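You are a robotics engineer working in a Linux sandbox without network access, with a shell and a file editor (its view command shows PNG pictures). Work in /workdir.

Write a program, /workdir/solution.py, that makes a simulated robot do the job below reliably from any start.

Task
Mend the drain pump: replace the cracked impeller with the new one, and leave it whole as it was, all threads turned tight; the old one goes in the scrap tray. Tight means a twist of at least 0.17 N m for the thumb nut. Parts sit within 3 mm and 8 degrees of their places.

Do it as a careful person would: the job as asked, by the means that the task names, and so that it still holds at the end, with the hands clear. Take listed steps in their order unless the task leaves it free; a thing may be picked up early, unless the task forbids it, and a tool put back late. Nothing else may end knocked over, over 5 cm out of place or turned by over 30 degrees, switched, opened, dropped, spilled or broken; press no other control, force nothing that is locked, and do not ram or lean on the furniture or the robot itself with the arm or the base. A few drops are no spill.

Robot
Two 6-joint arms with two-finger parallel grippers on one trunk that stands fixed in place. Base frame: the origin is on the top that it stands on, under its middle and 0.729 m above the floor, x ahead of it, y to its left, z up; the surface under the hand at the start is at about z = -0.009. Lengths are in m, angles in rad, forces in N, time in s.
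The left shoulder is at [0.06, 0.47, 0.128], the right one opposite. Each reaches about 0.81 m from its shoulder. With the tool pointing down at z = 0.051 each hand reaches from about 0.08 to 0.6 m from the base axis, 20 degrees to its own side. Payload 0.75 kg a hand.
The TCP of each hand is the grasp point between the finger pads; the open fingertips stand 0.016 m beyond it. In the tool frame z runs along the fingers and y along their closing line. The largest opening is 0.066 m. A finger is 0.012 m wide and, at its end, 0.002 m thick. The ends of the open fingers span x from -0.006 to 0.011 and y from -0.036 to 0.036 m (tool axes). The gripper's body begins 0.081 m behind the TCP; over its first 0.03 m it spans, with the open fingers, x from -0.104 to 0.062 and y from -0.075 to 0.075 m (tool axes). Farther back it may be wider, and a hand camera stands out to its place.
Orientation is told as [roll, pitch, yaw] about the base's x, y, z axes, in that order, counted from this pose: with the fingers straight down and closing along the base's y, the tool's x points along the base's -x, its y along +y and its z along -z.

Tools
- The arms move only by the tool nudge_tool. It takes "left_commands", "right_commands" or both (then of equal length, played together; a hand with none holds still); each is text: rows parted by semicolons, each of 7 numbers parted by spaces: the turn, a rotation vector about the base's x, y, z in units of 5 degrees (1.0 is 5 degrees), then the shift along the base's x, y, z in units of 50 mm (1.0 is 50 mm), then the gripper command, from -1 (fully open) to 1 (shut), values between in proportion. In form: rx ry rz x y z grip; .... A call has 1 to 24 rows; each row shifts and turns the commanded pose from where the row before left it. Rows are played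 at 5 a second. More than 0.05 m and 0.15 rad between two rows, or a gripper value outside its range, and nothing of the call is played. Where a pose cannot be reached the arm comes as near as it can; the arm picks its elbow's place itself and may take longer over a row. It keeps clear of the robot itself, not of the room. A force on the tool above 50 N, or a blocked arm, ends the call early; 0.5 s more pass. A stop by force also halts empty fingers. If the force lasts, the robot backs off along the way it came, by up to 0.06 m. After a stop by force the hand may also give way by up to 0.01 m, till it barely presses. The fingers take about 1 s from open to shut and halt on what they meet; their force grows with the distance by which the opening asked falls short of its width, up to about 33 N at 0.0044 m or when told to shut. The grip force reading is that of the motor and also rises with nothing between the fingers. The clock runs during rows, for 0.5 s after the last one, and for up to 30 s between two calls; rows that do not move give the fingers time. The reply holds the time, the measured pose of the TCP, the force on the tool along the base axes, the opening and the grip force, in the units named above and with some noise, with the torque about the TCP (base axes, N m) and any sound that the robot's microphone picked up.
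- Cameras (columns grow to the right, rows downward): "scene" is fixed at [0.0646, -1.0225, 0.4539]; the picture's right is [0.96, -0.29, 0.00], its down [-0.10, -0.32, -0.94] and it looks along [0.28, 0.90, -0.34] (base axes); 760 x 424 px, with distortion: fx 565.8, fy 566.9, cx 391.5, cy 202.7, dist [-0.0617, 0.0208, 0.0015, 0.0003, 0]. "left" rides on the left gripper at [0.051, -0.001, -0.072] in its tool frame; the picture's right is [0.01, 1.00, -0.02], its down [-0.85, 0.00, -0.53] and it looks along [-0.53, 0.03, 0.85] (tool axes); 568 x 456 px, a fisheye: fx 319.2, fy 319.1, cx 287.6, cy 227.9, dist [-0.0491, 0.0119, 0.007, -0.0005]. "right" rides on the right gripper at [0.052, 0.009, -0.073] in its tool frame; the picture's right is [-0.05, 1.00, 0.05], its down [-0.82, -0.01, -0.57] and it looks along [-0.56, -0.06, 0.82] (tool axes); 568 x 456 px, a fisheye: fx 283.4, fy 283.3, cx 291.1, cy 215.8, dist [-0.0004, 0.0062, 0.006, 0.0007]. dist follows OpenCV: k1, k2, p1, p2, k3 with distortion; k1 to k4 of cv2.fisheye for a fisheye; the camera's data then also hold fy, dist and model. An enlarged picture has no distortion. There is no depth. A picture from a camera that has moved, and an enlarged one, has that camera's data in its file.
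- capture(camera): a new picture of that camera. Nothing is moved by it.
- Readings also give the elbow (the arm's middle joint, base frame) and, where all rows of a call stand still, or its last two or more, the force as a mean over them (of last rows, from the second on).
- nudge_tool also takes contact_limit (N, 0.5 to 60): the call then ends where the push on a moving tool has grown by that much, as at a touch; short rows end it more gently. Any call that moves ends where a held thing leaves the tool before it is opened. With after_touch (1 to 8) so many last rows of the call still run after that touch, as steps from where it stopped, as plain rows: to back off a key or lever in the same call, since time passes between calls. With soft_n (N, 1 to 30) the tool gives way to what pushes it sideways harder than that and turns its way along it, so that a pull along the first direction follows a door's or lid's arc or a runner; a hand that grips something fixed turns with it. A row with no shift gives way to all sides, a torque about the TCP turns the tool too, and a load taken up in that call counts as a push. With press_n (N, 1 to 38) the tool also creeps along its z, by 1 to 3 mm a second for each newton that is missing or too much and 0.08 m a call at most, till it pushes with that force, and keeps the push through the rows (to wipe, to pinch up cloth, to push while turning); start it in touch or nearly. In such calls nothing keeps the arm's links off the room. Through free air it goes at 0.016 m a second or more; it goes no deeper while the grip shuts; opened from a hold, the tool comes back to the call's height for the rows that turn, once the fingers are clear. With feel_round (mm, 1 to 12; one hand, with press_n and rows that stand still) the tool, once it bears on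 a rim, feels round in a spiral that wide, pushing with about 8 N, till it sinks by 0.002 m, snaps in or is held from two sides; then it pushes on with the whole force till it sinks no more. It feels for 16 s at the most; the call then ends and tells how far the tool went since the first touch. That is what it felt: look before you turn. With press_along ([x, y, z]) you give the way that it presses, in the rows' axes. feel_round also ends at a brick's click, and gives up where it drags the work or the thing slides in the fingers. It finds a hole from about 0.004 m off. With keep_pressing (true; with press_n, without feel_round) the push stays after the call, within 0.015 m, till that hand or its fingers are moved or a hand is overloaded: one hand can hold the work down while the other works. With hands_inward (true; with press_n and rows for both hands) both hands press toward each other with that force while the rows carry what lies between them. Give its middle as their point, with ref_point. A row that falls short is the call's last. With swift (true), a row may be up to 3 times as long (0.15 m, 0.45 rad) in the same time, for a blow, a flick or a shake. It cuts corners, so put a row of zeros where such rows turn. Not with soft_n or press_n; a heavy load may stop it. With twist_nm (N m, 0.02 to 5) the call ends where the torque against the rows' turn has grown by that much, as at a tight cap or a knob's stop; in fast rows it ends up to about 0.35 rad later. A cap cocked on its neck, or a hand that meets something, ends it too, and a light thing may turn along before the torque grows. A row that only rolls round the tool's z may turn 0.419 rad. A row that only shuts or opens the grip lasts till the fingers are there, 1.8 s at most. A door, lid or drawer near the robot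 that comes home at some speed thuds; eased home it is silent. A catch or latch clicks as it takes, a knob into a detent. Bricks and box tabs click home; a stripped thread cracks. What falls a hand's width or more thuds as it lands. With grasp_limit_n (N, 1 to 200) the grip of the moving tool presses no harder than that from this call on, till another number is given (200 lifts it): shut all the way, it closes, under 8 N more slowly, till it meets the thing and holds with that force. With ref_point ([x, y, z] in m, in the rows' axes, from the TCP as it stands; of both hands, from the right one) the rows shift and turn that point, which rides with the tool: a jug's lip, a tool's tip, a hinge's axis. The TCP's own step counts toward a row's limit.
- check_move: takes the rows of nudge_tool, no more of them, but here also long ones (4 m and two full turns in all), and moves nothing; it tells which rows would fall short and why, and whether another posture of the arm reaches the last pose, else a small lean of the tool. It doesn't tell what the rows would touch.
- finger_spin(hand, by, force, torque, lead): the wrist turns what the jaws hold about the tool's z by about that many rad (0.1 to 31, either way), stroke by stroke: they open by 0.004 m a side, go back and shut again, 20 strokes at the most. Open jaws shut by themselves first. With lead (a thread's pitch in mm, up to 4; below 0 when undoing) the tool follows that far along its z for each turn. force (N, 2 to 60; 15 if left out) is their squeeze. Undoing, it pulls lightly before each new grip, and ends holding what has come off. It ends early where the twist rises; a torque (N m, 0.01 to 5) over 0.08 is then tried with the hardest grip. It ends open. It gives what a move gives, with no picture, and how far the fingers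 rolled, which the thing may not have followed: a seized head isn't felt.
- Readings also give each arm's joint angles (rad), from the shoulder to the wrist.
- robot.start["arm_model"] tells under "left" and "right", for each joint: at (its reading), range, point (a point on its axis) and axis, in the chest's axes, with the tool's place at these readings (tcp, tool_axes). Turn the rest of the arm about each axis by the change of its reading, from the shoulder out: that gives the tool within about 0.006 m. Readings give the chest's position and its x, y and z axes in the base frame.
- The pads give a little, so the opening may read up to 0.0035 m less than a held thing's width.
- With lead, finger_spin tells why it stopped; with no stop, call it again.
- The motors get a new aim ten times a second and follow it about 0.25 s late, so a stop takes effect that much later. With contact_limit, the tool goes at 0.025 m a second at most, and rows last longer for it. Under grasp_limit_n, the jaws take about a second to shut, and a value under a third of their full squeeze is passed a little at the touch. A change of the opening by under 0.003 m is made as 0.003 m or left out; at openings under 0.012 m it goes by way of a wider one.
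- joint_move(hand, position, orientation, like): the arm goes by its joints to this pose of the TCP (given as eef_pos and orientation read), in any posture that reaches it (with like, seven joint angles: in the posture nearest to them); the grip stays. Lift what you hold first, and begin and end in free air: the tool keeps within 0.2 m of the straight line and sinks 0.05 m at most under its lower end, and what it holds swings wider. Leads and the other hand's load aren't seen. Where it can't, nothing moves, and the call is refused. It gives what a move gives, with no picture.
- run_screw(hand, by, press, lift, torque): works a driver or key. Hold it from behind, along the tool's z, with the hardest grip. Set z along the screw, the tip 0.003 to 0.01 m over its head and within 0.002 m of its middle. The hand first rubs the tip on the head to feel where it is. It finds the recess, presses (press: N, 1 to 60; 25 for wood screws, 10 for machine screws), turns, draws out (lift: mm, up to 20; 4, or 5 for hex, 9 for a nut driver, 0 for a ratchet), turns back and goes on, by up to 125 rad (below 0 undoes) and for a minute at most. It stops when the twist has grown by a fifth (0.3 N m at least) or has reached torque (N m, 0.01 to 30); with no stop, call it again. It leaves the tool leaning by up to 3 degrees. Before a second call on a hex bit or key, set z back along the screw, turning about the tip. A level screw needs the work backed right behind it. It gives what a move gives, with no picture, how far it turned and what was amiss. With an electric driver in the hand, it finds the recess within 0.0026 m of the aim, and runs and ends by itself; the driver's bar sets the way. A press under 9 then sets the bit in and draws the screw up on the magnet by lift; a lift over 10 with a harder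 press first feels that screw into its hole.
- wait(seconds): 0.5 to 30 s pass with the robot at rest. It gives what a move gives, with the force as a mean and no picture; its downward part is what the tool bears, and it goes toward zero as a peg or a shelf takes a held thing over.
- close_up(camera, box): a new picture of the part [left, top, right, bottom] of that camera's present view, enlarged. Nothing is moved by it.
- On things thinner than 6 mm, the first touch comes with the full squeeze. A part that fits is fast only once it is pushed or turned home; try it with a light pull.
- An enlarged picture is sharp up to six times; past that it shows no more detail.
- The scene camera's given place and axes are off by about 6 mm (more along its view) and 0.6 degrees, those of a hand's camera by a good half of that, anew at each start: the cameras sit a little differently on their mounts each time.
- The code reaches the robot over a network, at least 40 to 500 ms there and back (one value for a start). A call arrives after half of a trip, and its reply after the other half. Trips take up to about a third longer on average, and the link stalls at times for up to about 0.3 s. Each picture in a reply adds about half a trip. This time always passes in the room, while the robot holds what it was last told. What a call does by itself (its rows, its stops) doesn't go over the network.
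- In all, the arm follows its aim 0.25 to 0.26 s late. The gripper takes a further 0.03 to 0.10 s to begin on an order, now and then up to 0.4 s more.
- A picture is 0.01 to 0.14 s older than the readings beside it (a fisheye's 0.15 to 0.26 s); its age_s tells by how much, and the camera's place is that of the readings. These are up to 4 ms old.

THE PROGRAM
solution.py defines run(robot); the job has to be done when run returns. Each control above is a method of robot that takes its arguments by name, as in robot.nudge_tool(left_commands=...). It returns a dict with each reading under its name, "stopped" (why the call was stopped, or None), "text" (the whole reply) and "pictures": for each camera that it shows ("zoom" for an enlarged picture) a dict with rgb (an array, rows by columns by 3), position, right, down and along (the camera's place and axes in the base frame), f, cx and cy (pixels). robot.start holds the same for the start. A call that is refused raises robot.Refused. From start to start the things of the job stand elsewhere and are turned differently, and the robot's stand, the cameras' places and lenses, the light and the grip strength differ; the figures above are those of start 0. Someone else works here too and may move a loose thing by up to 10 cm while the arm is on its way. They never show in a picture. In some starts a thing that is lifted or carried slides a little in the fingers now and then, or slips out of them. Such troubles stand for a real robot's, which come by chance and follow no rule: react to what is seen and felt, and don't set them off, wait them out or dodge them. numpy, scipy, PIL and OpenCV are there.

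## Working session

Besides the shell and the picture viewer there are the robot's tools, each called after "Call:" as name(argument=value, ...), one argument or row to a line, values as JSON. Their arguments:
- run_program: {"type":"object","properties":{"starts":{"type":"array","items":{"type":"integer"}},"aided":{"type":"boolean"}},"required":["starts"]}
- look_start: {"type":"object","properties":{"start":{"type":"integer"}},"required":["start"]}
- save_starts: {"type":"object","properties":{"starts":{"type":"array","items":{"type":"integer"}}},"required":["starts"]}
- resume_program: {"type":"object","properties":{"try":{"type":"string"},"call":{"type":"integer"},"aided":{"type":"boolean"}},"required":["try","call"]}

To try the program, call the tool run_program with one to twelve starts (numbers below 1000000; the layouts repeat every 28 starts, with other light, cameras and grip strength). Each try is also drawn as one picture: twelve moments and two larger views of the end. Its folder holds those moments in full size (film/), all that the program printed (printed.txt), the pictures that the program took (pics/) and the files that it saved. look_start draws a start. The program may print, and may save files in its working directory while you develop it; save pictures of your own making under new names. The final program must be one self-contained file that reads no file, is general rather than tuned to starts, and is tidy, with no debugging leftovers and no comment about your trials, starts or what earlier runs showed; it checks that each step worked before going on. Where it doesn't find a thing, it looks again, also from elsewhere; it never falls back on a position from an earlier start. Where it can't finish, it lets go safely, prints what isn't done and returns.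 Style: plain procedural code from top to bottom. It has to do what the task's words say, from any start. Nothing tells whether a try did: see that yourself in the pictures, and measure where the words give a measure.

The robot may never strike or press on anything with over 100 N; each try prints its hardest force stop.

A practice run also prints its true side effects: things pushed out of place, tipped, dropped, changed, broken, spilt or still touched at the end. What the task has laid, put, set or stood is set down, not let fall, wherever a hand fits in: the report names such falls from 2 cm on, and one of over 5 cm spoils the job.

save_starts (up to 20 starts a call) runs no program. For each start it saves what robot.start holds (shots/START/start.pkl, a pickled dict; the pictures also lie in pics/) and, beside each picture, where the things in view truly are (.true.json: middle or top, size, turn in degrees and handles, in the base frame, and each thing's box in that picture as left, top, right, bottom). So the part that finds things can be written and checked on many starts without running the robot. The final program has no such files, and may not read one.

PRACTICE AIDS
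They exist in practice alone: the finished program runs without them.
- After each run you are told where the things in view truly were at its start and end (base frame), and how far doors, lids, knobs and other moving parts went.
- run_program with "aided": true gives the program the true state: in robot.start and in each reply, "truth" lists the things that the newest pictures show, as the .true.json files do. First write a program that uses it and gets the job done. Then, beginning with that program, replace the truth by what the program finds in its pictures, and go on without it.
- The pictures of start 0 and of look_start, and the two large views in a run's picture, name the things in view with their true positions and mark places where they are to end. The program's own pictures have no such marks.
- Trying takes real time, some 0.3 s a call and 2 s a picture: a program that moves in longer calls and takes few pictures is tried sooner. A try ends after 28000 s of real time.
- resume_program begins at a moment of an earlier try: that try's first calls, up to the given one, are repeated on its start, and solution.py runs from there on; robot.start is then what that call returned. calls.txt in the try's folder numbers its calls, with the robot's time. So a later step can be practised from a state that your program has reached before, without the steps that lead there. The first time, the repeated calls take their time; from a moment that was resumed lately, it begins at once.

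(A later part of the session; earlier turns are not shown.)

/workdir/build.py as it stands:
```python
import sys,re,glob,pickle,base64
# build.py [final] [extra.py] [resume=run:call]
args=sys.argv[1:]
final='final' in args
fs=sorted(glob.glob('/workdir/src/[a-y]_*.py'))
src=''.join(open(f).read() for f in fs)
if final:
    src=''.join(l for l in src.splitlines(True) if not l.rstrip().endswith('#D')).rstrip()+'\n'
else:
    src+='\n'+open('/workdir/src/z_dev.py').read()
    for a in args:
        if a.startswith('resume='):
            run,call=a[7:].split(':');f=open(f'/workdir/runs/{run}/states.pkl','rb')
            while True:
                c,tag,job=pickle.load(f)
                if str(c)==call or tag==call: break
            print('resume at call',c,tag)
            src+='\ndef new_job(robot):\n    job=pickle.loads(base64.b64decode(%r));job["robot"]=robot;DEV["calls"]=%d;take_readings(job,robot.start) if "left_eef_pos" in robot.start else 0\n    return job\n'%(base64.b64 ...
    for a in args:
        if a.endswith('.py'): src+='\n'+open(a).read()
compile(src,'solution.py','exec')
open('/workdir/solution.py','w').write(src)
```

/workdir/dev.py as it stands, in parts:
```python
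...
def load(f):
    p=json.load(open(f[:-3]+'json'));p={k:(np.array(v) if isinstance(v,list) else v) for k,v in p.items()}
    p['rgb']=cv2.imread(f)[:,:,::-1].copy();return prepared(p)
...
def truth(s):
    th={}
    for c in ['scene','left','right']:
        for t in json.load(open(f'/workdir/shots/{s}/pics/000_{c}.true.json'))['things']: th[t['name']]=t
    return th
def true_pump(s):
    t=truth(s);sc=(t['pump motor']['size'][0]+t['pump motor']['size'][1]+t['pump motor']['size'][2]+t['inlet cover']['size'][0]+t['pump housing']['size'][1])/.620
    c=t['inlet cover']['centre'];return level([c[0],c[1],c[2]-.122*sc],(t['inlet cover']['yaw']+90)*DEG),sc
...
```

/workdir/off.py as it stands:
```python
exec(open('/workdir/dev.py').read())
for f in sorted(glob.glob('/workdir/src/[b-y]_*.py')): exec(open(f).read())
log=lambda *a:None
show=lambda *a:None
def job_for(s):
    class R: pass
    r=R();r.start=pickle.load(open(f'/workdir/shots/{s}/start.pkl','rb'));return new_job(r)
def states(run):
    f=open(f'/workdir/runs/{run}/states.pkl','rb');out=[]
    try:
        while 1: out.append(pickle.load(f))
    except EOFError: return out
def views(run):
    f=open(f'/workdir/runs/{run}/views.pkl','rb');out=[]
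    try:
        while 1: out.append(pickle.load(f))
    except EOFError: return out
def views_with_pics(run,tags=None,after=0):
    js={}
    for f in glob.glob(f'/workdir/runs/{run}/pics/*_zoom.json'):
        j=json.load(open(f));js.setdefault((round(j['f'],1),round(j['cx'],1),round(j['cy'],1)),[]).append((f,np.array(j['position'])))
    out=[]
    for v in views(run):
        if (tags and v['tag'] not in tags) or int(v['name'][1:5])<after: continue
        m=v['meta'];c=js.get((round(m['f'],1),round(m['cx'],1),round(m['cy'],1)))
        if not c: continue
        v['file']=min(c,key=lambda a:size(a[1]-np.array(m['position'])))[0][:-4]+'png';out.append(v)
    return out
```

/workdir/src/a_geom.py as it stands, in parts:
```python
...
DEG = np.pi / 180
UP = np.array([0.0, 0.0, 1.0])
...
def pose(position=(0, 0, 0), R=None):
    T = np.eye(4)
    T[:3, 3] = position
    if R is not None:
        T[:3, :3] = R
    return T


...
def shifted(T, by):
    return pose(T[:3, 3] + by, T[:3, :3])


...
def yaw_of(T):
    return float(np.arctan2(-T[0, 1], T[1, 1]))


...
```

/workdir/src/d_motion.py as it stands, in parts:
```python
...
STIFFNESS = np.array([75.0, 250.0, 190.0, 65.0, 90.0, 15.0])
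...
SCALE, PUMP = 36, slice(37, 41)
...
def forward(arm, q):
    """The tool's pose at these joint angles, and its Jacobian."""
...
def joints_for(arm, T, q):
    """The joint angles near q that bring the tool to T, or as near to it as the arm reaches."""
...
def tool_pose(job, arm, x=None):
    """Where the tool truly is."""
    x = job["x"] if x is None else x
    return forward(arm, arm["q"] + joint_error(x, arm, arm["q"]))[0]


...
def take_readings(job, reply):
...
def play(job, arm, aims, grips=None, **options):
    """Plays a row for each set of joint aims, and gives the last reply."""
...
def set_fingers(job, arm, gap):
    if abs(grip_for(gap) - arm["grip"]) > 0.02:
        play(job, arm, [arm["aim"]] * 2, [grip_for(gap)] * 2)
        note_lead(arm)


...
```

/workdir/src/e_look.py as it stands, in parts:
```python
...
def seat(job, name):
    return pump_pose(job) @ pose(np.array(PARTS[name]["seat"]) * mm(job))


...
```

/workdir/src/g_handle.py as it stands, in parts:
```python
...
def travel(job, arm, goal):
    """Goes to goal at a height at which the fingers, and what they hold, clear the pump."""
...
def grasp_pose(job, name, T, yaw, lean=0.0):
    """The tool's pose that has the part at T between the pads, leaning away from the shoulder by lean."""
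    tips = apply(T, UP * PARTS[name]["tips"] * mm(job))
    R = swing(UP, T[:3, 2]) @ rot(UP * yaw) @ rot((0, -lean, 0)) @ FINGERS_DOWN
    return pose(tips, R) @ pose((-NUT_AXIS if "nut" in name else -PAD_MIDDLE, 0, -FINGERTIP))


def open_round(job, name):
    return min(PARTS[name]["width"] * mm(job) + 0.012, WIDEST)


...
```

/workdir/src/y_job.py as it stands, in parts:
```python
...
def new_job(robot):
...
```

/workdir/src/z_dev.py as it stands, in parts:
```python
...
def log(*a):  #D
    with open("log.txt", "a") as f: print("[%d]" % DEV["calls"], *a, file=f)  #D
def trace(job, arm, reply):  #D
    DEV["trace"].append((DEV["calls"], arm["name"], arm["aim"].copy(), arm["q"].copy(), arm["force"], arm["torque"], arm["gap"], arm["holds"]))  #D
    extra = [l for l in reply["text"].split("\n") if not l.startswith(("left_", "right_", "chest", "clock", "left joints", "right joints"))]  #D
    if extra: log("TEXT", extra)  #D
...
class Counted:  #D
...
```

View /workdir/v/a.jpg

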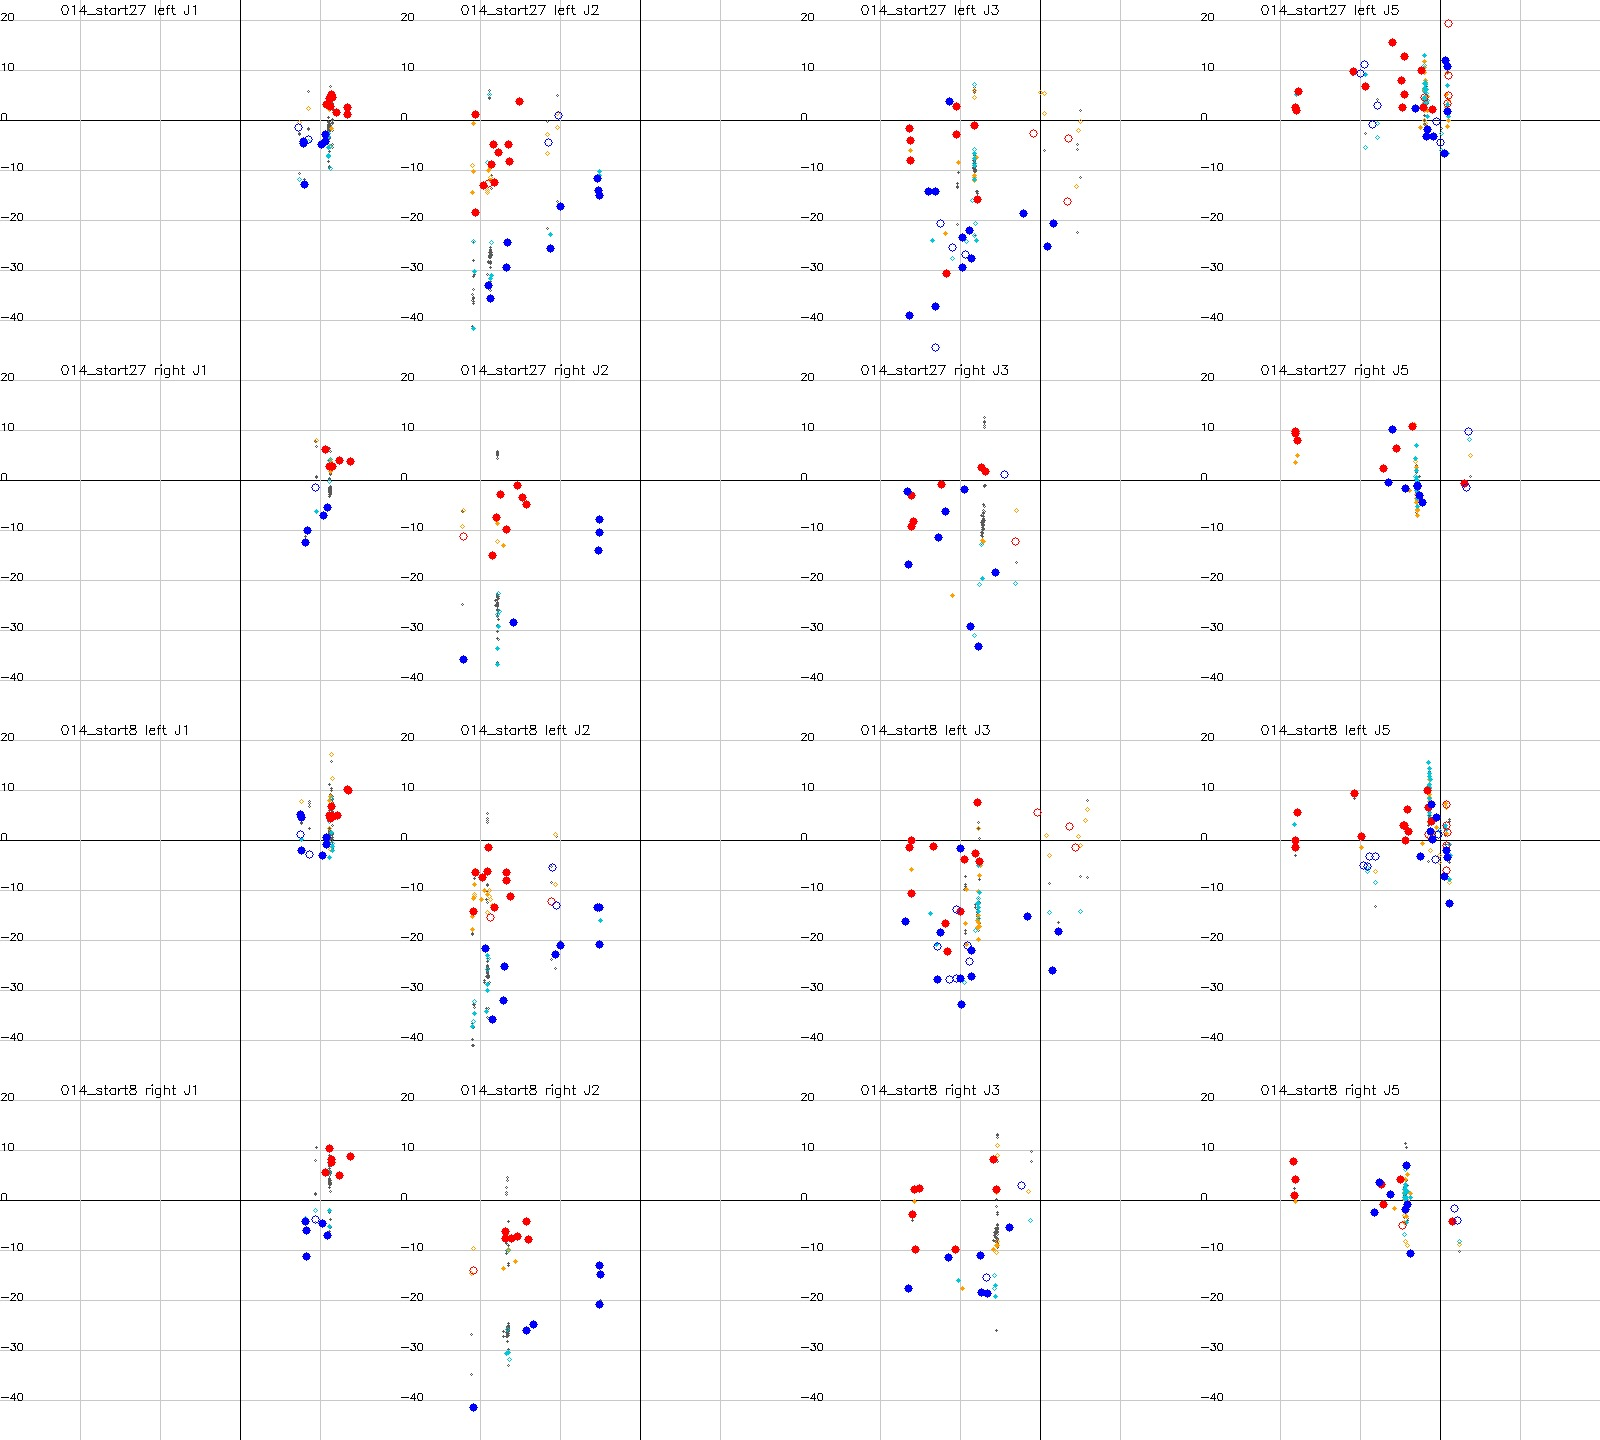

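```bash
cd /workdir && cat > t.py <<'EOF'
exec(open('/workdir/off.py').read())
np.set_printoptions(formatter={'float':lambda x:'%6.1f'%x})
run='014_start27';job=states(run)[0][2]
tr=pickle.load(open(f'runs/{run}/trace.pkl','rb'));arm=job['arms']['left'];last=None
for c,n,aim,q,F,M,gap,h in tr:
    if n!='left' or c<168 or c>226: continue
    T,J=forward(arm,q);tau=J.T@np.r_[F,M];A=forward(arm,aim)[0]
    if last: print(c,'daim',(aim-last[0])[:5]*1000,'dq',(q-last[1])[:5]*1000,'lead',(aim-q)[:5]*1000,'tq',-(tau/STIFFNESS)[:5]*1000,'xyz',(A-T)[:3,3]*1000)
    last=(aim,q)
EOF
python3 t.py
```

```text
169 daim [ 363.2  952.8 -847.1   -3.3 -198.5] dq [ 354.1  940.7 -816.0   -1.8 -207.4] lead [   4.4    1.0  -37.3    0.4   11.9] tq [   3.0   -5.1  -13.9    1.1  -20.4] xyz [  -0.6   -4.4   11.0]
172 daim [  -5.3   -1.4  132.0    2.4 -112.5] dq [  -0.4    9.9   97.7   -0.7 -102.4] lead [  -0.4  -10.2   -2.9    3.5    1.8] tq [   1.9    4.4    4.4   -0.1    1.7] xyz [  -0.4   -0.2    6.2]
173 daim [   0.0    4.7   -3.1    1.3    6.8] dq [   0.0    8.9    2.6    0.9    8.5] lead [  -0.4  -14.4   -8.5    3.9   -0.0] tq [  -1.3   -3.6   -9.9   -0.2  -13.8] xyz [   0.1   -1.5   10.1]
174 daim [   0.0  -26.4   -3.1    0.4   -7.7] dq [   0.3    0.3   -1.1    4.6   -8.5] lead [  -0.8  -41.2  -10.4   -0.2    0.7] tq [  -3.3   -3.1    2.3   -1.0    8.8] xyz [   0.7   -0.5   24.7]
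175 daim [   0.0   -7.4   -1.4   -7.5    5.3] dq [  -0.8   -7.0    1.5   -7.1    0.9] lead [   0.0  -41.6  -13.4   -0.7    5.1] tq [   2.2   -2.6    0.6    1.0    5.5] xyz [   0.2   -0.1   25.7]
176 daim [   0.0    3.7    0.0    6.5    1.0] dq [   0.2   -1.1   -0.8    1.9    1.7] lead [  -0.1  -36.8  -12.6    3.9    4.4] tq [  -1.4   -0.8    0.3    0.5    2.3] xyz [  -0.5   -0.6   23.0]
177 daim [   0.0    0.0    0.0    0.0    0.0] dq [   0.3   -0.5    1.0   -0.1   -2.5] lead [  -0.4  -36.2  -13.6    4.0    6.8] tq [   5.9    0.9    7.5    2.8   12.6] xyz [  -0.5   -0.3   23.0]
179 daim [  -1.1   -0.4   -5.6    0.2    0.8] dq [   0.5   -1.0    1.7   -1.3   -1.8] lead [  -2.0  -35.7  -20.9    5.6    9.4] tq [  -2.5   -5.6   -2.1   -0.0    4.0] xyz [   0.3   -0.9   25.0]
182 daim [  -4.5    0.6  -32.7   -0.3   26.3] dq [  -1.1    0.5  -25.8    2.1   26.3] lead [  -5.4  -35.6  -27.8    3.1    9.5] tq [  -0.1   -6.8   -3.6   -0.3    3.8] xyz [   2.7   -0.8   27.1]
185 daim [   0.2    2.6  -50.9   -0.2   48.0] dq [   0.4    0.9  -58.1   -0.1   54.2] lead [  -5.5  -33.8  -20.6    3.1    3.3] tq [  -1.4   -6.2   -7.5   -0.9   -5.3] xyz [   2.4    0.1   24.0]
188 daim [-416.7 -438.4 1120.4   -7.4 -627.0] dq [-420.7 -467.8 1103.6   -3.5 -622.9] lead [  -1.6   -4.5   -3.8   -0.8   -0.8] tq [  -2.0    2.2    3.2   -0.5    0.8] xyz [   1.8   -0.7    2.5]
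190 daim [  12.8   26.5   25.2   -2.0  -58.5] dq [  11.7   28.8   23.4   -6.3  -62.2] lead [  -0.4   -6.7   -2.0    3.4    2.9] tq [   2.4    0.9    1.8    0.5    1.0] xyz [   0.3   -0.8    2.8]
191 daim [ -14.4    7.5    8.0    5.3  -15.6] dq [  -2.9    3.7    6.2    5.5  -12.0] lead [ -11.8   -2.9   -0.3    3.2   -0.7] tq [  -9.5    9.7    7.3   -7.4   -4.9] xyz [   2.8    2.3    1.1]
192 daim [  -0.0    3.1    2.0   -3.0   -5.1] dq [  -1.1    0.5   -0.2    1.3   -2.3] lead [ -10.7   -0.3    1.9   -1.1   -3.5] tq [  -7.5   16.3   11.5   -5.8   -6.1] xyz [   2.7    2.9   -0.3]
193 daim [   8.2  -21.0  -13.7    4.5    6.5] dq [   0.4    0.3   -0.4    2.5   -1.1] lead [  -2.9  -21.7  -11.5    0.9    4.2] tq [  -0.4   -3.8   -3.1   -0.6   -0.3] xyz [   4.4   -2.9   10.5]
194 daim [   0.0  -78.8  -70.7    1.3  134.8] dq [  -0.2  -74.8  -61.5   -0.4  132.2] lead [  -2.7  -25.8  -20.7    2.5    6.8] tq [  -1.2   -3.8   -5.2    0.2   -1.5] xyz [   5.2   -4.0   14.8]
196 daim [   0.0    0.0    0.0    0.0    0.0] dq [  -0.0   -2.9    0.2    2.0   -2.4] lead [  -2.7  -22.9  -20.9    0.5    9.2] tq [   2.9   -2.6   -0.2    1.4    2.4] xyz [   5.0   -3.4   13.8]
197 daim [ 401.3  241.5 -641.8  -15.9  202.6] dq [ 396.0  226.8 -634.9  -16.4  203.8] lead [   2.7   -8.3  -27.7    1.0    8.0] tq [   1.8   -1.5   -5.7    0.8   -7.9] xyz [   0.2   -4.1   13.5]
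199 daim [ 214.8  125.8 -168.0 -327.2  273.1] dq [ 215.0  122.4 -166.3 -320.5  271.2] lead [   2.5   -4.9  -29.5   -5.6    9.9] tq [   5.3   -2.9  -10.3   -2.3  -13.6] xyz [   0.7   -3.7   11.8]
201 daim [-287.1 -127.3   25.0  342.0  153.1] dq [-281.8 -102.8   18.2  335.4  158.0] lead [  -2.9  -29.4  -22.7    0.9    5.1] tq [   0.0   -3.9   -2.3    0.3    2.7] xyz [   1.1    0.3   19.6]
203 daim [-270.9 -660.9  519.1    1.2  172.9] dq [-260.7 -676.2  500.5   -2.4  176.0] lead [ -13.0  -14.0   -4.1    4.4    2.0] tq [  -0.9   -0.2    5.6   -1.3    8.0] xyz [   0.0    3.0    4.4]
204 daim [   0.0    0.0    0.0    0.0    0.0] dq [  -1.2   -3.7    4.3    0.7   -3.1] lead [ -11.8  -10.3   -8.3    3.8    5.0] tq [  -3.1   -0.3    6.8   -3.1    8.5] xyz [   0.3    2.5    4.8]
205 daim [ 358.2  920.2 -721.2   -1.0 -303.9] dq [ 341.3  928.3 -733.3    2.0 -292.2] lead [   5.1  -18.5    3.7    0.8   -6.7] tq [  -3.0    3.7    5.6   -2.2    5.0] xyz [  -2.6   -1.0    8.5]
208 daim [   2.9   35.9  103.1    2.2 -109.7] dq [   2.8   18.2  122.6   -1.5 -127.0] lead [   5.1   -0.8  -15.8    4.5   10.6] tq [   1.8    6.1    4.5   -0.3   -0.0] xyz [  -2.6   -2.8    5.2]
209 daim [  -1.7  -23.0    0.0    6.7   -5.4] dq [  -0.4    0.8   -1.5    4.3    6.5] lead [   3.8  -24.5  -14.3    6.8   -1.3] tq [   1.6   -0.7    2.9    1.5    5.5] xyz [  -1.6   -4.6   17.3]
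210 daim [  -0.6   -4.3    0.0    3.2  -10.3] dq [   0.4   -0.7    0.5    2.8   -4.9] lead [   2.9  -28.1  -14.8    7.3   -6.7] tq [   9.7   -0.2    0.9    6.0    1.3] xyz [  -0.7   -5.4   19.4]
211 daim [   0.0   -3.8    0.0   -0.9   -4.2] dq [  -0.1   -0.5    1.3    5.5  -14.1] lead [   2.9  -31.3  -16.1    0.9    3.1] tq [   6.6   -2.6    1.5    3.5    6.0] xyz [  -0.4   -3.4   21.4]
212 daim [   0.0   -4.0    0.0   -8.2   10.0] dq [   0.7   -5.1   -0.5   -9.0    8.0] lead [   2.3  -30.3  -15.6    1.7    5.1] tq [  -1.1   -4.7   -2.6   -0.3    2.0] xyz [  -0.4   -2.8   20.6]
213 daim [   0.0    0.0    0.0    0.0    0.0] dq [  -0.0    0.7   -1.3    0.1    2.6] lead [   2.3  -30.9  -14.4    1.6    2.6] tq [   6.9   -2.0    1.8    3.6    5.0] xyz [  -0.3   -3.0   20.6]
215 daim [   3.4   34.6  -32.9   -2.3   26.5] dq [   1.4   12.9  -24.1   -1.8   25.1] lead [   4.3   -9.2  -23.1    1.0    3.9] tq [  -0.1    0.9   -7.5    1.1  -14.4] xyz [  -0.5   -5.0   12.0]
218 daim [   0.2  -26.9  -44.8   -0.7   50.2] dq [   1.2   -1.1  -41.0   -1.0   45.2] lead [   3.2  -35.0  -26.9    1.3    8.9] tq [  -1.3   -6.0   -3.4   -0.5    2.2] xyz [  -0.6   -3.6   26.5]
221 daim [ -10.0   -1.0  -66.2   -0.9   65.7] dq [  -1.8    0.1  -67.6    0.3   69.8] lead [  -4.9  -36.1  -25.5    0.2    4.8] tq [  -6.4   -6.1   -5.0   -3.0   -0.2] xyz [   3.3   -1.1   26.7]
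224 daim [   6.7    9.0  -99.0    0.0   92.2] dq [  -0.3   -2.9  -79.1    1.8   77.7] lead [   2.1  -24.2  -45.5   -1.6   19.3] tq [   3.9   -6.0   -4.4    1.4    0.8] xyz [   0.1   -2.0   26.5]
```

```bash
cd /workdir && cat > x6.py <<'EOF'
def run(robot):
    robot=Counted(robot);job=new_job(robot);L,R=job['arms']['left'],job['arms']['right'];arm=R;name='old impeller'
    yaw=job['x'][PUMP][3]+80*DEG
    set_fingers(job,arm,open_round(job,name))
    G=shifted(grasp_pose(job,name,seat(job,name),yaw),UP*.04)
    np.set_printoptions(formatter={'float':lambda x:'%5.1f'%x})
    def say(t):
        T=tool_pose(job,arm)@pose((0,0,.03));log(t,'tip',(T-G@pose((0,0,.03)))[:3,3]*1000,'q',(arm['q']-q0)*1000,'lead',(arm['aim']-arm['q'])*1000,'F',arm['force'])
    travel(job,arm,G);q0=arm['q'];say('arr ')
    for i in range(8): take_readings(job,robot.wait(seconds=.5));say('wait')
    for i in range(8): play(job,arm,[arm['aim']]*2);say('zero')
    for i in range(4): take_readings(job,robot.wait(seconds=.5));say('wait')
    for i in range(8): play(job,arm,[arm['aim']+np.array([0,0,0,0,1e-4,0])*(-1)**i]*2);say('tiny')
    for i in range(3): take_readings(job,robot.wait(seconds=.5));say('wait')
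    for i in range(14):
        A=forward(arm,arm['aim'])[0];play(job,arm,[joints_for(arm,shifted(A,-UP*.001),arm['aim'])]*2);say('down')
    for i in range(4):
        A=forward(arm,arm['aim'])[0];play(job,arm,[joints_for(arm,shifted(A,-UP*.003),arm['aim'])]*6);say('dn 3')
        take_readings(job,robot.wait(seconds=.5));say('wait')
    for i in range(14):
        A=forward(arm,arm['aim'])[0];play(job,arm,[joints_for(arm,shifted(A,UP*.003),arm['aim'])]*2);say('up 3')
EOF
python3 build.py x6.py resume=014_start27:open
```

```text
resume at call 250 open
```

Call:
resume_program(
  try="014_start27",
  call=250,
)

```text
start 27: the program ran to its end; ended at 488 s after 69 calls; force stops 0; side effects: none; picture: runs/016_start27/film.png
truly, at the start (base frame, m): new impeller middle [0.136, -0.065, 0.022], turned -6.0 degrees; pump housing middle [0.245, -0.012, 0.098], turned -88.0 degrees; inlet cover middle [0.261, -0.012, 0.133], turned -88.0 degrees; thumb nut middle [0.26, 0.04, 0.133], turned -88.0 degrees; thumb nut middle [0.263, -0.064, 0.133], turned -88.0 degrees; scrap top [0.301, -0.246, 0.015], turned 90.0 degrees; pump motor middle [0.266, -0.012, 0.074], turned -88.0 degrees; scrap tray middle [0.301, -0.246, 0.022], turned 90.0 degrees; pump repair board middle [0.26, -0.022, 0.005], turned -90.0 degrees; leaflet middle [0.518, -0.389, 0.132], turned -89.0 degrees
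truly, at the end (base frame, m): new impeller middle [0.136, -0.065, 0.022], turned -6.0 degrees; pump housing middle [0.176, 0.165, 0.03], turned -87.0 degrees; inlet cover middle [0.311, 0.23, 0.027], turned -63.0 degrees; thumb nut middle [0.358, 0.113, 0.019], turned -148.0 degrees; thumb nut middle [0.369, -0.057, 0.019], turned -177.0 degrees; cracked impeller middle [0.261, -0.011, 0.092], turned -88.0 degrees; scrap top [0.301, -0.246, 0.015], turned 90.0 degrees; pump motor middle [0.266, -0.011, 0.074], turned -88.0 degrees; pump repair board middle [0.26, -0.022, 0.005], turned -90.0 degrees; scrap tray middle [0.301, -0.246, 0.022], turned 90.0 degrees; bleach jug middle [0.441, 0.498, 0.145], turned 149.0 degrees
```

```bash
cd /workdir && cat runs/016_start27/log.txt
```

```text
[252] arr  tip [ -0.8  -0.4   8.1] q [  0.0   0.0   0.0   0.0   0.0   0.0] lead [  1.0  -9.4 -11.5  -2.1   6.5 -11.1] F [  2.0   1.7   1.6]
[253] wait tip [ -0.8  -0.4   8.1] q [  0.0   0.0   0.0   0.0   0.0   0.0] lead [  1.0  -9.4 -11.5  -2.1   6.5 -11.1] F [ -0.3   1.9   2.3]
[254] wait tip [ -0.8  -0.4   8.1] q [  0.0   0.0   0.0   0.0   0.0   0.0] lead [  1.0  -9.4 -11.5  -2.1   6.5 -11.1] F [  1.0   2.0   2.2]
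[255] wait tip [ -0.8  -0.4   8.1] q [  0.0   0.0   0.0   0.0   0.0   0.0] lead [  1.0  -9.4 -11.5  -2.1   6.5 -11.1] F [  1.1   2.0   1.7]
[256] wait tip [ -0.8  -0.4   8.0] q [ -0.0   0.0   0.3   0.0  -0.3   0.0] lead [  1.0  -9.4 -11.8  -2.1   6.8 -11.1] F [  1.0   2.2   1.3]
[257] wait tip [ -0.8  -0.4   8.0] q [ -0.0   0.0   0.3   0.0  -0.3   0.0] lead [  1.0  -9.4 -11.8  -2.1   6.8 -11.1] F [  1.2   1.9   1.6]
[258] wait tip [ -0.8  -0.4   8.0] q [ -0.0   0.0   0.3   0.0  -0.3   0.0] lead [  1.0  -9.4 -11.8  -2.1   6.8 -11.1] F [  1.6   1.6   2.8]
[259] wait tip [ -0.8  -0.4   8.0] q [ -0.0   0.0   0.3   0.0  -0.3   0.0] lead [  1.0  -9.4 -11.8  -2.1   6.8 -11.1] F [  0.8   1.6   2.2]
[260] wait tip [ -0.8  -0.4   8.0] q [ -0.0   0.0   0.3   0.0  -0.3   0.0] lead [  1.0  -9.4 -11.8  -2.1   6.8 -11.1] F [  0.9   1.6   1.9]
[261] zero tip [ -0.8  -0.4   8.0] q [ -0.0   0.0   0.3   0.0  -0.3   0.0] lead [  1.0  -9.4 -11.8  -2.1   6.8 -11.1] F [  1.0   0.8   1.1]
[262] zero tip [ -0.8  -0.4   8.0] q [ -0.0   0.0   0.3   0.0  -0.3   0.0] lead [  1.0  -9.4 -11.8  -2.1   6.8 -11.1] F [  1.5   2.7   2.0]
[263] zero tip [ -0.8  -0.4   8.0] q [ -0.0   0.0   0.3   0.0  -0.3   0.0] lead [  1.0  -9.4 -11.8  -2.1   6.8 -11.1] F [  0.7   2.3   2.6]
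[264] zero tip [ -0.8  -0.4   8.0] q [ -0.0   0.0   0.3   0.0  -0.3   0.0] lead [  1.0  -9.4 -11.8  -2.1   6.8 -11.1] F [  0.2   2.4   1.7]
[265] zero tip [ -0.8  -0.4   8.0] q [ -0.0   0.0   0.3   0.0  -0.3   0.0] lead [  1.0  -9.4 -11.8  -2.1   6.8 -11.1] F [  0.4   2.4   2.7]
[266] zero tip [ -0.8  -0.4   8.0] q [ -0.0   0.0   0.3   0.0  -0.3   0.0] lead [  1.0  -9.4 -11.8  -2.1   6.8 -11.1] F [  0.3   1.7   2.5]
[267] zero tip [ -0.8  -0.4   8.0] q [ -0.0   0.0   0.3   0.0  -0.3   0.0] lead [  1.0  -9.4 -11.8  -2.1   6.8 -11.1] F [  0.9   1.4   2.1]
[268] zero tip [ -0.8  -0.4   8.0] q [ -0.0   0.0   0.3   0.0  -0.3   0.0] lead [  1.0  -9.4 -11.8  -2.1   6.8 -11.1] F [  0.9   2.4   1.6]
[269] wait tip [ -0.8  -0.4   8.0] q [ -0.0   0.0   0.3   0.0  -0.3   0.0] lead [  1.0  -9.4 -11.8  -2.1   6.8 -11.1] F [  0.9   1.7   2.2]
[270] wait tip [ -0.8  -0.4   8.0] q [ -0.0   0.0   0.3   0.0  -0.3   0.0] lead [  1.0  -9.4 -11.8  -2.1   6.8 -11.1] F [  0.6   1.4   2.4]
[271] wait tip [ -0.8  -0.4   8.0] q [ -0.0   0.0   0.3   0.0  -0.3   0.0] lead [  1.0  -9.4 -11.8  -2.1   6.8 -11.1] F [  1.0   1.6   1.3]
[272] wait tip [ -0.8  -0.4   8.0] q [ -0.0   0.0   0.3   0.0  -0.3   0.0] lead [  1.0  -9.4 -11.8  -2.1   6.8 -11.1] F [  0.9   1.8   2.2]
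[273] tiny tip [ -0.8  -0.4   8.0] q [ -0.0   0.0   0.3   0.0  -0.3   0.0] lead [  1.0  -9.4 -11.8  -2.1   6.9 -11.1] F [  1.0   2.5   1.7]
[274] tiny tip [ -0.8  -0.3   8.0] q [ -0.0  -0.2   0.6   0.0  -0.6  -3.0] lead [  1.0  -9.3 -12.1  -2.1   7.1  -8.2] F [ -1.1  -1.1   0.6]
[275] tiny tip [ -0.8  -0.3   8.0] q [ -0.0  -0.2   0.6   0.0  -0.6  -3.0] lead [  1.0  -9.3 -12.1  -2.1   7.2  -8.2] F [ -1.0  -1.7   0.6]
[276] tiny tip [ -0.8  -0.3   8.0] q [ -0.0  -0.2   0.6   0.0  -0.6  -3.0] lead [  1.0  -9.3 -12.1  -2.1   7.1  -8.2] F [ -0.5  -1.9   0.3]
[277] tiny tip [ -0.8  -0.3   8.0] q [ -0.0  -0.2   0.6   0.0  -0.6  -3.0] lead [  1.0  -9.3 -12.1  -2.1   7.2  -8.2] F [ -0.6  -1.1  -0.3]
[278] tiny tip [ -0.8  -0.3   8.0] q [ -0.0  -0.2   0.6   0.0  -0.6  -3.0] lead [  1.0  -9.3 -12.1  -2.1   7.1  -8.2] F [  0.0  -2.1   0.9]
[279] tiny tip [ -0.8  -0.3   8.0] q [ -0.0  -0.2   0.6   0.0  -0.6  -3.0] lead [  1.0  -9.3 -12.1  -2.1   7.2  -8.2] F [ -0.6  -0.8   0.4]
[280] tiny tip [ -0.8  -0.3   8.0] q [ -0.0  -0.2   0.6   0.0  -0.6  -3.0] lead [  1.0  -9.3 -12.1  -2.1   7.1  -8.2] F [ -0.9  -0.8   0.6]
[281] wait tip [ -0.8  -0.3   8.0] q [ -0.0  -0.2   0.6   0.0  -0.6  -3.0] lead [  1.0  -9.3 -12.1  -2.1   7.1  -8.2] F [ -1.4  -1.6  -0.3]
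[282] wait tip [ -0.8  -0.3   8.0] q [ -0.0  -0.2   0.6   0.0  -0.6  -3.0] lead [  1.0  -9.3 -12.1  -2.1   7.1  -8.2] F [ -1.4  -1.3   0.9]
[283] wait tip [ -0.8  -0.3   8.0] q [ -0.0  -0.2   0.6   0.0  -0.6  -3.0] lead [  1.0  -9.3 -12.1  -2.1   7.1  -8.2] F [  0.0  -1.7   1.2]
[284] down tip [ -0.8  -0.3   8.0] q [ -0.0  -0.2   0.6   0.0  -0.6  -3.0] lead [  1.0  -9.4  -8.5  -2.1   3.7  -7.9] F [ -0.5  -1.2   0.7]
[285] down tip [ -0.8  -0.2   8.0] q [  0.1   0.2  -0.0   0.0  -0.4  -2.9] lead [  0.9  -9.9  -4.4  -2.1   0.0  -7.8] F [ -1.0   0.1   2.0]
[286] down tip [ -0.3   0.3   8.0] q [  0.2  -0.1   0.5  -1.2  -4.1  -3.6] lead [  0.8  -9.7  -1.5  -0.9   0.3  -6.9] F [  0.2   0.5   1.5]
[287] down tip [ -0.6  -0.1   6.1] q [ -0.3   0.1   6.5   0.3  -7.8  -2.8] lead [  1.3  -9.9  -4.0  -2.4   0.7  -7.4] F [  0.9   1.7   1.6]
[288] down tip [ -0.6  -0.2   4.9] q [ -0.2   0.9   9.2   0.0 -10.3  -2.6] lead [  1.2 -10.8  -3.2  -2.1  -0.2  -7.4] F [  0.8  -1.4   0.6]
[289] down tip [ -0.4   0.4   4.6] q [  0.1   2.0   8.3  -0.7 -11.8  -4.2] lead [  0.9 -12.0   1.1  -1.4  -2.0  -5.6] F [  0.1   1.7   2.5]
[290] down tip [ -0.6   0.0   2.0] q [ -0.3  -0.4  21.0   0.5 -22.8  -3.9] lead [  1.3  -9.6  -8.2  -2.6   5.6  -5.7] F [  1.2   1.8   2.0]
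[291] down tip [ -0.6   0.0   2.0] q [ -0.3  -0.4  21.0   0.5 -22.8  -3.9] lead [  1.3  -9.6  -4.8  -2.6   2.3  -5.4] F [  0.4   2.8   2.1]
[292] down tip [ -0.4   0.3   1.6] q [  0.4  -0.3  22.2  -1.2 -25.6  -3.1] lead [  0.6  -9.8  -2.7  -0.9   1.7  -6.1] F [ -1.3   1.5   1.1]
[293] down tip [ -0.6  -0.2  -0.9] q [ -0.2   1.0  28.3  -0.0 -29.6  -3.4] lead [  1.2 -11.0  -5.5  -2.1   2.4  -5.6] F [  0.8   2.5   1.3]
[294] down tip [ -0.8  -0.1  -1.7] q [  0.0  -0.1  32.9   0.2 -34.1  -4.8] lead [  1.0  -9.9  -6.8  -2.4   3.6  -3.9] F [  0.5   1.0   1.4]
[295] down tip [ -0.6  -0.0  -2.2] q [  0.6  -0.7  35.7  -1.4 -37.7  -4.0] lead [  0.4  -9.2  -6.3  -0.7   3.9  -4.5] F [  0.9   1.2   2.0]
[296] down tip [ -0.8  -0.4  -4.2] q [ -0.1  -0.2  41.3  -0.0 -41.5  -4.5] lead [  1.1  -9.7  -8.7  -2.1   4.4  -3.8] F [  0.7   0.1   0.6]
[297] down tip [ -0.7  -0.3  -4.2] q [ -0.1   0.7  39.8  -0.0 -40.9  -4.6] lead [  1.1 -10.6  -4.0  -2.1   0.5  -3.5] F [ -0.8   0.6   1.7]
[298] dn 3 tip [ -0.6   0.1  -6.0] q [  0.6  -0.7  48.2  -1.2 -51.3  -3.2] lead [  0.4  -8.9  -2.8  -0.9   1.1  -4.3] F [  0.7   0.4   1.5]
[299] wait tip [ -0.6   0.1  -6.0] q [  0.6  -0.7  48.2  -1.2 -51.3  -3.2] lead [  0.4  -8.9  -2.8  -0.9   1.1  -4.3] F [ -0.2   1.7   1.8]
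[300] dn 3 tip [ -0.6  -0.1  -9.7] q [  0.4  -0.8  60.7  -1.3 -63.7  -3.6] lead [  0.6  -8.4  -6.0  -0.9   3.8  -3.3] F [  0.6   2.0   2.2]
[301] wait tip [ -0.6  -0.1  -9.7] q [  0.4  -0.8  60.7  -1.3 -63.7  -3.6] lead [  0.6  -8.4  -6.0  -0.9   3.8  -3.3] F [  0.3   1.2   2.0]
[302] dn 3 tip [ -0.7  -0.3 -12.0] q [  0.5  -1.2  69.1  -1.3 -71.6  -3.0] lead [  0.5  -7.5  -5.2  -0.9   2.1  -3.2] F [  0.2   1.5   1.4]
[303] wait tip [ -0.7  -0.3 -12.0] q [  0.5  -1.2  69.1  -1.3 -71.6  -3.0] lead [  0.5  -7.5  -5.2  -0.9   2.1  -3.2] F [ -0.2   1.4   1.7]
[304] dn 3 tip [ -0.7   0.3 -14.1] q [  0.9   1.6  71.4  -1.3 -76.7  -2.3] lead [  0.1  -9.6   1.4  -1.0  -2.4  -3.3] F [ -0.5   0.7   2.0]
[305] wait tip [ -0.7   0.3 -14.1] q [  0.9   1.6  71.4  -1.3 -76.7  -2.3] lead [  0.1  -9.6   1.4  -1.0  -2.4  -3.3] F [ -0.1   1.3   1.7]
[306] up 3 tip [ -1.0  -0.3 -14.5] q [  0.4   2.2  71.6  -0.1 -74.2  -4.0] lead [  0.6 -10.9  -7.8  -2.1   4.7  -2.3] F [ -0.3  -0.7   0.2]
[307] up 3 tip [ -1.5  -2.0 -14.5] q [ -0.1   1.5  72.8   0.1 -67.5  -4.9] lead [  1.1 -10.7 -18.1  -2.3   7.6  -2.0] F [ -1.3  -2.6  -0.5]
[308] up 3 tip [ -2.0  -3.0 -13.0] q [ -0.3   1.9  66.8   0.8 -56.4  -3.7] lead [  1.3 -11.5 -21.4  -3.0   6.3  -3.7] F [ -2.0  -5.2  -1.6]
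[309] up 3 tip [ -1.9  -2.8 -10.4] q [  0.5   1.9  58.3  -1.1 -48.3  -3.4] lead [  0.5 -11.7 -22.4  -1.0   8.0  -4.7] F [ -1.9  -5.8  -2.5]
[310] up 3 tip [ -2.1  -3.2  -8.9] q [  0.4   1.5  53.8  -0.6 -41.4  -4.0] lead [  0.6 -11.5 -27.7  -1.5  10.9  -4.7] F [ -2.3  -4.3  -2.4]
[311] up 3 tip [ -1.7  -2.7  -5.1] q [ -0.5   2.8  38.9   0.6 -28.6  -5.7] lead [  1.5 -12.9 -22.8  -2.7   8.0  -3.7] F [ -2.2  -4.7  -1.6]
[312] up 3 tip [ -1.7  -2.2  -0.7] q [  0.5   2.4  25.0  -0.8 -16.5  -3.5] lead [  0.5 -12.3 -19.1  -1.3   6.0  -6.6] F [ -2.1  -4.6  -2.3]
[313] up 3 tip [ -1.8  -3.1  -0.8] q [ -0.1   1.4  27.0  -0.6 -14.4  -4.2] lead [  1.1 -11.1 -31.4  -1.5  14.0  -6.5] F [ -2.7  -5.0  -0.6]
[314] up 3 tip [ -1.8  -3.3   2.5] q [ -0.0   2.5  14.2  -1.0  -0.7  -3.9] lead [  1.0 -11.8 -29.3  -1.1  10.6  -7.4] F [ -1.6  -5.3  -2.3]
[315] up 3 tip [ -1.6  -2.8   6.4] q [ -0.3   2.8   0.7  -0.6  10.6  -3.9] lead [  1.3 -11.6 -26.6  -1.6   9.6  -8.1] F [ -2.8  -4.6  -2.1]
[316] up 3 tip [ -1.5  -2.3  10.0] q [ -0.6   4.5 -14.2   0.6  23.0  -4.9] lead [  1.6 -12.6 -22.9  -2.8   7.6  -7.8] F [ -1.6  -4.3  -2.1]
[317] up 3 tip [ -1.6  -3.0  12.4] q [ -0.8   2.6 -19.0   0.4  30.7  -5.6] lead [  1.8  -9.9 -29.5  -2.6  10.5  -7.7] F [ -2.3  -5.4  -2.0]
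[318] up 3 tip [ -1.6  -2.7  16.2] q [ -0.7   3.5 -33.2   0.6  43.0  -6.3] lead [  1.7  -9.8 -27.0  -2.8   8.9  -7.8] F [ -1.8  -5.1  -2.4]
[319] up 3 tip [ -1.5  -2.4  21.0] q [  0.1   3.6 -49.3  -0.9  56.5  -7.4] lead [  0.9  -8.7 -22.8  -1.4   6.1  -7.3] F [ -3.0  -7.4  -1.9]
```

Call:
save_starts(
  starts=[28,29,30,31,32,33,34,35,36,37,38,39,40,41,42,43,44,45,46,47],
)

```text
shots/28: start.pkl, pics/000_scene.true.json, pics/000_right.true.json, pics/000_left.true.json
shots/29: start.pkl, pics/000_scene.true.json, pics/000_right.true.json, pics/000_left.true.json
shots/30: start.pkl, pics/000_scene.true.json, pics/000_right.true.json, pics/000_left.true.json
shots/31: start.pkl, pics/000_scene.true.json, pics/000_right.true.json, pics/000_left.true.json
shots/32: start.pkl, pics/000_scene.true.json, pics/000_right.true.json, pics/000_left.true.json
shots/33: start.pkl, pics/000_scene.true.json, pics/000_right.true.json, pics/000_left.true.json
shots/34: start.pkl, pics/000_scene.true.json, pics/000_right.true.json, pics/000_left.true.json
shots/35: start.pkl, pics/000_scene.true.json, pics/000_right.true.json, pics/000_left.true.json
shots/36: start.pkl, pics/000_scene.true.json, pics/000_right.true.json, pics/000_left.true.json
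shots/37: start.pkl, pics/000_scene.true.json, pics/000_right.true.json, pics/000_left.true.json
shots/38: start.pkl, pics/000_scene.true.json, pics/000_right.true.json, pics/000_left.true.json
shots/39: start.pkl, pics/000_scene.true.json, pics/000_right.true.json, pics/000_left.true.json
shots/40: start.pkl, pics/000_scene.true.json, pics/000_right.true.json, pics/000_left.true.json
shots/41: start.pkl, pics/000_scene.true.json, pics/000_right.true.json, pics/000_left.true.json
shots/42: start.pkl, pics/000_scene.true.json, pics/000_right.true.json, pics/000_left.true.json
shots/43: start.pkl, pics/000_scene.true.json, pics/000_right.true.json, pics/000_left.true.json
shots/44: start.pkl, pics/000_scene.true.json, pics/000_right.true.json, pics/000_left.true.json
shots/45: start.pkl, pics/000_scene.true.json, pics/000_right.true.json, pics/000_left.true.json
shots/46: start.pkl, pics/000_scene.true.json, pics/000_right.true.json, pics/000_left.true.json
shots/47: start.pkl, pics/000_scene.true.json, pics/000_right.true.json, pics/000_left.true.json
```

```bash
cd /workdir && cat > t.py <<'EOF'
exec(open('/workdir/dev.py').read())
for s in range(28,48):
  o=''
  for k in (s-28,s):
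    t=truth(k);n=t.get('new impeller');tr=t.get('scrap tray')
    try: P,sc=true_pump(k)
    except Exception as e: P,sc=np.eye(4),0
    o+='%2d pump %.3f %.3f %3.0f s%.2f imp %s tilt %s tray %s | '%(k,P[0,3],P[1,3],yaw_of(P)/DEG,sc,n and n['centre'][:2],n and n.get('tilt'),tr and tr['centre'][:2])
  print(o)
EOF
python3 t.py
```

```text
 0 pump 0.270 -0.037  11 s0.95 imp [0.29, -0.18] tilt 0 tray [0.377, -0.286] | 28 pump 0.270 -0.037  11 s0.95 imp [0.29, -0.18] tilt 0 tray [0.377, -0.286] | 
 1 pump 0.242 0.035   9 s0.93 imp [0.174, -0.085] tilt 0 tray [0.363, -0.199] | 29 pump 0.242 0.035   9 s0.93 imp [0.174, -0.085] tilt 0 tray [0.363, -0.199] | 
 2 pump 0.243 -0.022  16 s0.93 imp [0.166, -0.26] tilt 0 tray [0.279, -0.181] | 30 pump 0.243 -0.022  16 s0.93 imp [0.166, -0.26] tilt 0 tray [0.279, -0.181] | 
 3 pump 0.264 -0.056   5 s1.00 imp [0.194, -0.264] tilt 0 tray [0.344, -0.309] | 31 pump 0.264 -0.056   5 s1.00 imp [0.194, -0.264] tilt 0 tray [0.344, -0.309] | 
 4 pump 0.272 -0.078  -8 s0.95 imp [0.192, -0.22] tilt 0 tray [0.362, -0.26] | 32 pump 0.272 -0.078  -8 s0.95 imp [0.192, -0.22] tilt 0 tray [0.362, -0.26] | 
 5 pump 0.251 -0.005  19 s0.95 imp [0.137, -0.084] tilt 0 tray [0.356, -0.232] | 33 pump 0.251 -0.005  19 s0.95 imp [0.137, -0.084] tilt 0 tray [0.356, -0.232] | 
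 6 pump 0.272 0.008   7 s0.98 imp [0.208, -0.163] tilt 0 tray [0.411, -0.22] | 34 pump 0.272 0.008   7 s0.98 imp [0.208, -0.163] tilt 0 tray [0.411, -0.22] | 
 7 pump 0.217 -0.051 -12 s0.98 imp [0.151, -0.211] tilt 0 tray [0.264, -0.269] | 35 pump 0.218 -0.051 -12 s0.98 imp [0.151, -0.211] tilt 0 tray [0.264, -0.269] | 
 8 pump 0.243 -0.026   3 s0.95 imp [0.17, -0.252] tilt 0 tray [0.289, -0.284] | 36 pump 0.243 -0.026   3 s0.95 imp [0.17, -0.252] tilt 0 tray [0.289, -0.284] | 
 9 pump 0.233 -0.020  16 s0.99 imp [0.098, -0.159] tilt 19 tray [0.336, -0.206] | 37 pump 0.233 -0.020  16 s0.99 imp [0.097, -0.159] tilt 19 tray [0.336, -0.206] | 
10 pump 0.290 -0.003   7 s0.97 imp [0.294, -0.151] tilt 0 tray [0.422, -0.232] | 38 pump 0.290 -0.003   7 s0.97 imp [0.294, -0.151] tilt 0 tray [0.422, -0.232] | 
11 pump 0.211 -0.034   2 s0.98 imp [0.052, -0.116] tilt 17 tray [0.269, -0.247] | 39 pump 0.211 -0.034   2 s0.98 imp [0.052, -0.116] tilt 17 tray [0.269, -0.247] | 
12 pump 0.232 -0.007   2 s0.98 imp [0.196, -0.183] tilt 0 tray [0.333, -0.254] | 40 pump 0.232 -0.007   2 s0.98 imp [0.196, -0.183] tilt 0 tray [0.333, -0.254] | 
13 pump 0.254 0.015  10 s0.93 imp [0.176, -0.116] tilt 0 tray [0.358, -0.206] | 41 pump 0.255 0.015  10 s0.93 imp [0.176, -0.116] tilt 0 tray [0.358, -0.206] | 
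14 pump 0.230 -0.029  -1 s0.93 imp [0.191, -0.133] tilt 0 tray [0.302, -0.244] | 42 pump 0.230 -0.029  -1 s0.93 imp [0.191, -0.133] tilt 0 tray [0.302, -0.244] | 
15 pump 0.218 0.029  20 s0.97 imp [0.125, -0.074] tilt 0 tray [0.342, -0.198] | 43 pump 0.218 0.029  20 s0.97 imp [0.125, -0.074] tilt 0 tray [0.342, -0.198] | 
16 pump 0.222 0.011   9 s0.98 imp [0.123, -0.061] tilt 0 tray [0.324, -0.199] | 44 pump 0.222 0.011   9 s0.98 imp [0.123, -0.061] tilt 0 tray [0.324, -0.199] | 
17 pump 0.209 -0.070  -2 s0.98 imp [0.072, -0.119] tilt 0 tray [0.222, -0.28] | 45 pump 0.000 0.000  -0 s0.00 imp None tilt None tray [0.222, -0.28] | 
18 pump 0.238 -0.035   5 s0.97 imp [0.203, -0.251] tilt 0 tray [0.328, -0.277] | 46 pump 0.238 -0.035   5 s0.97 imp [0.203, -0.251] tilt 0 tray [0.328, -0.277] | 
19 pump 0.248 -0.064  12 s0.99 imp [0.11, -0.11] tilt 27 tray [0.319, -0.278] | 47 pump 0.248 -0.064  12 s0.99 imp [0.11, -0.11] tilt 27 tray [0.319, -0.278] | 
```

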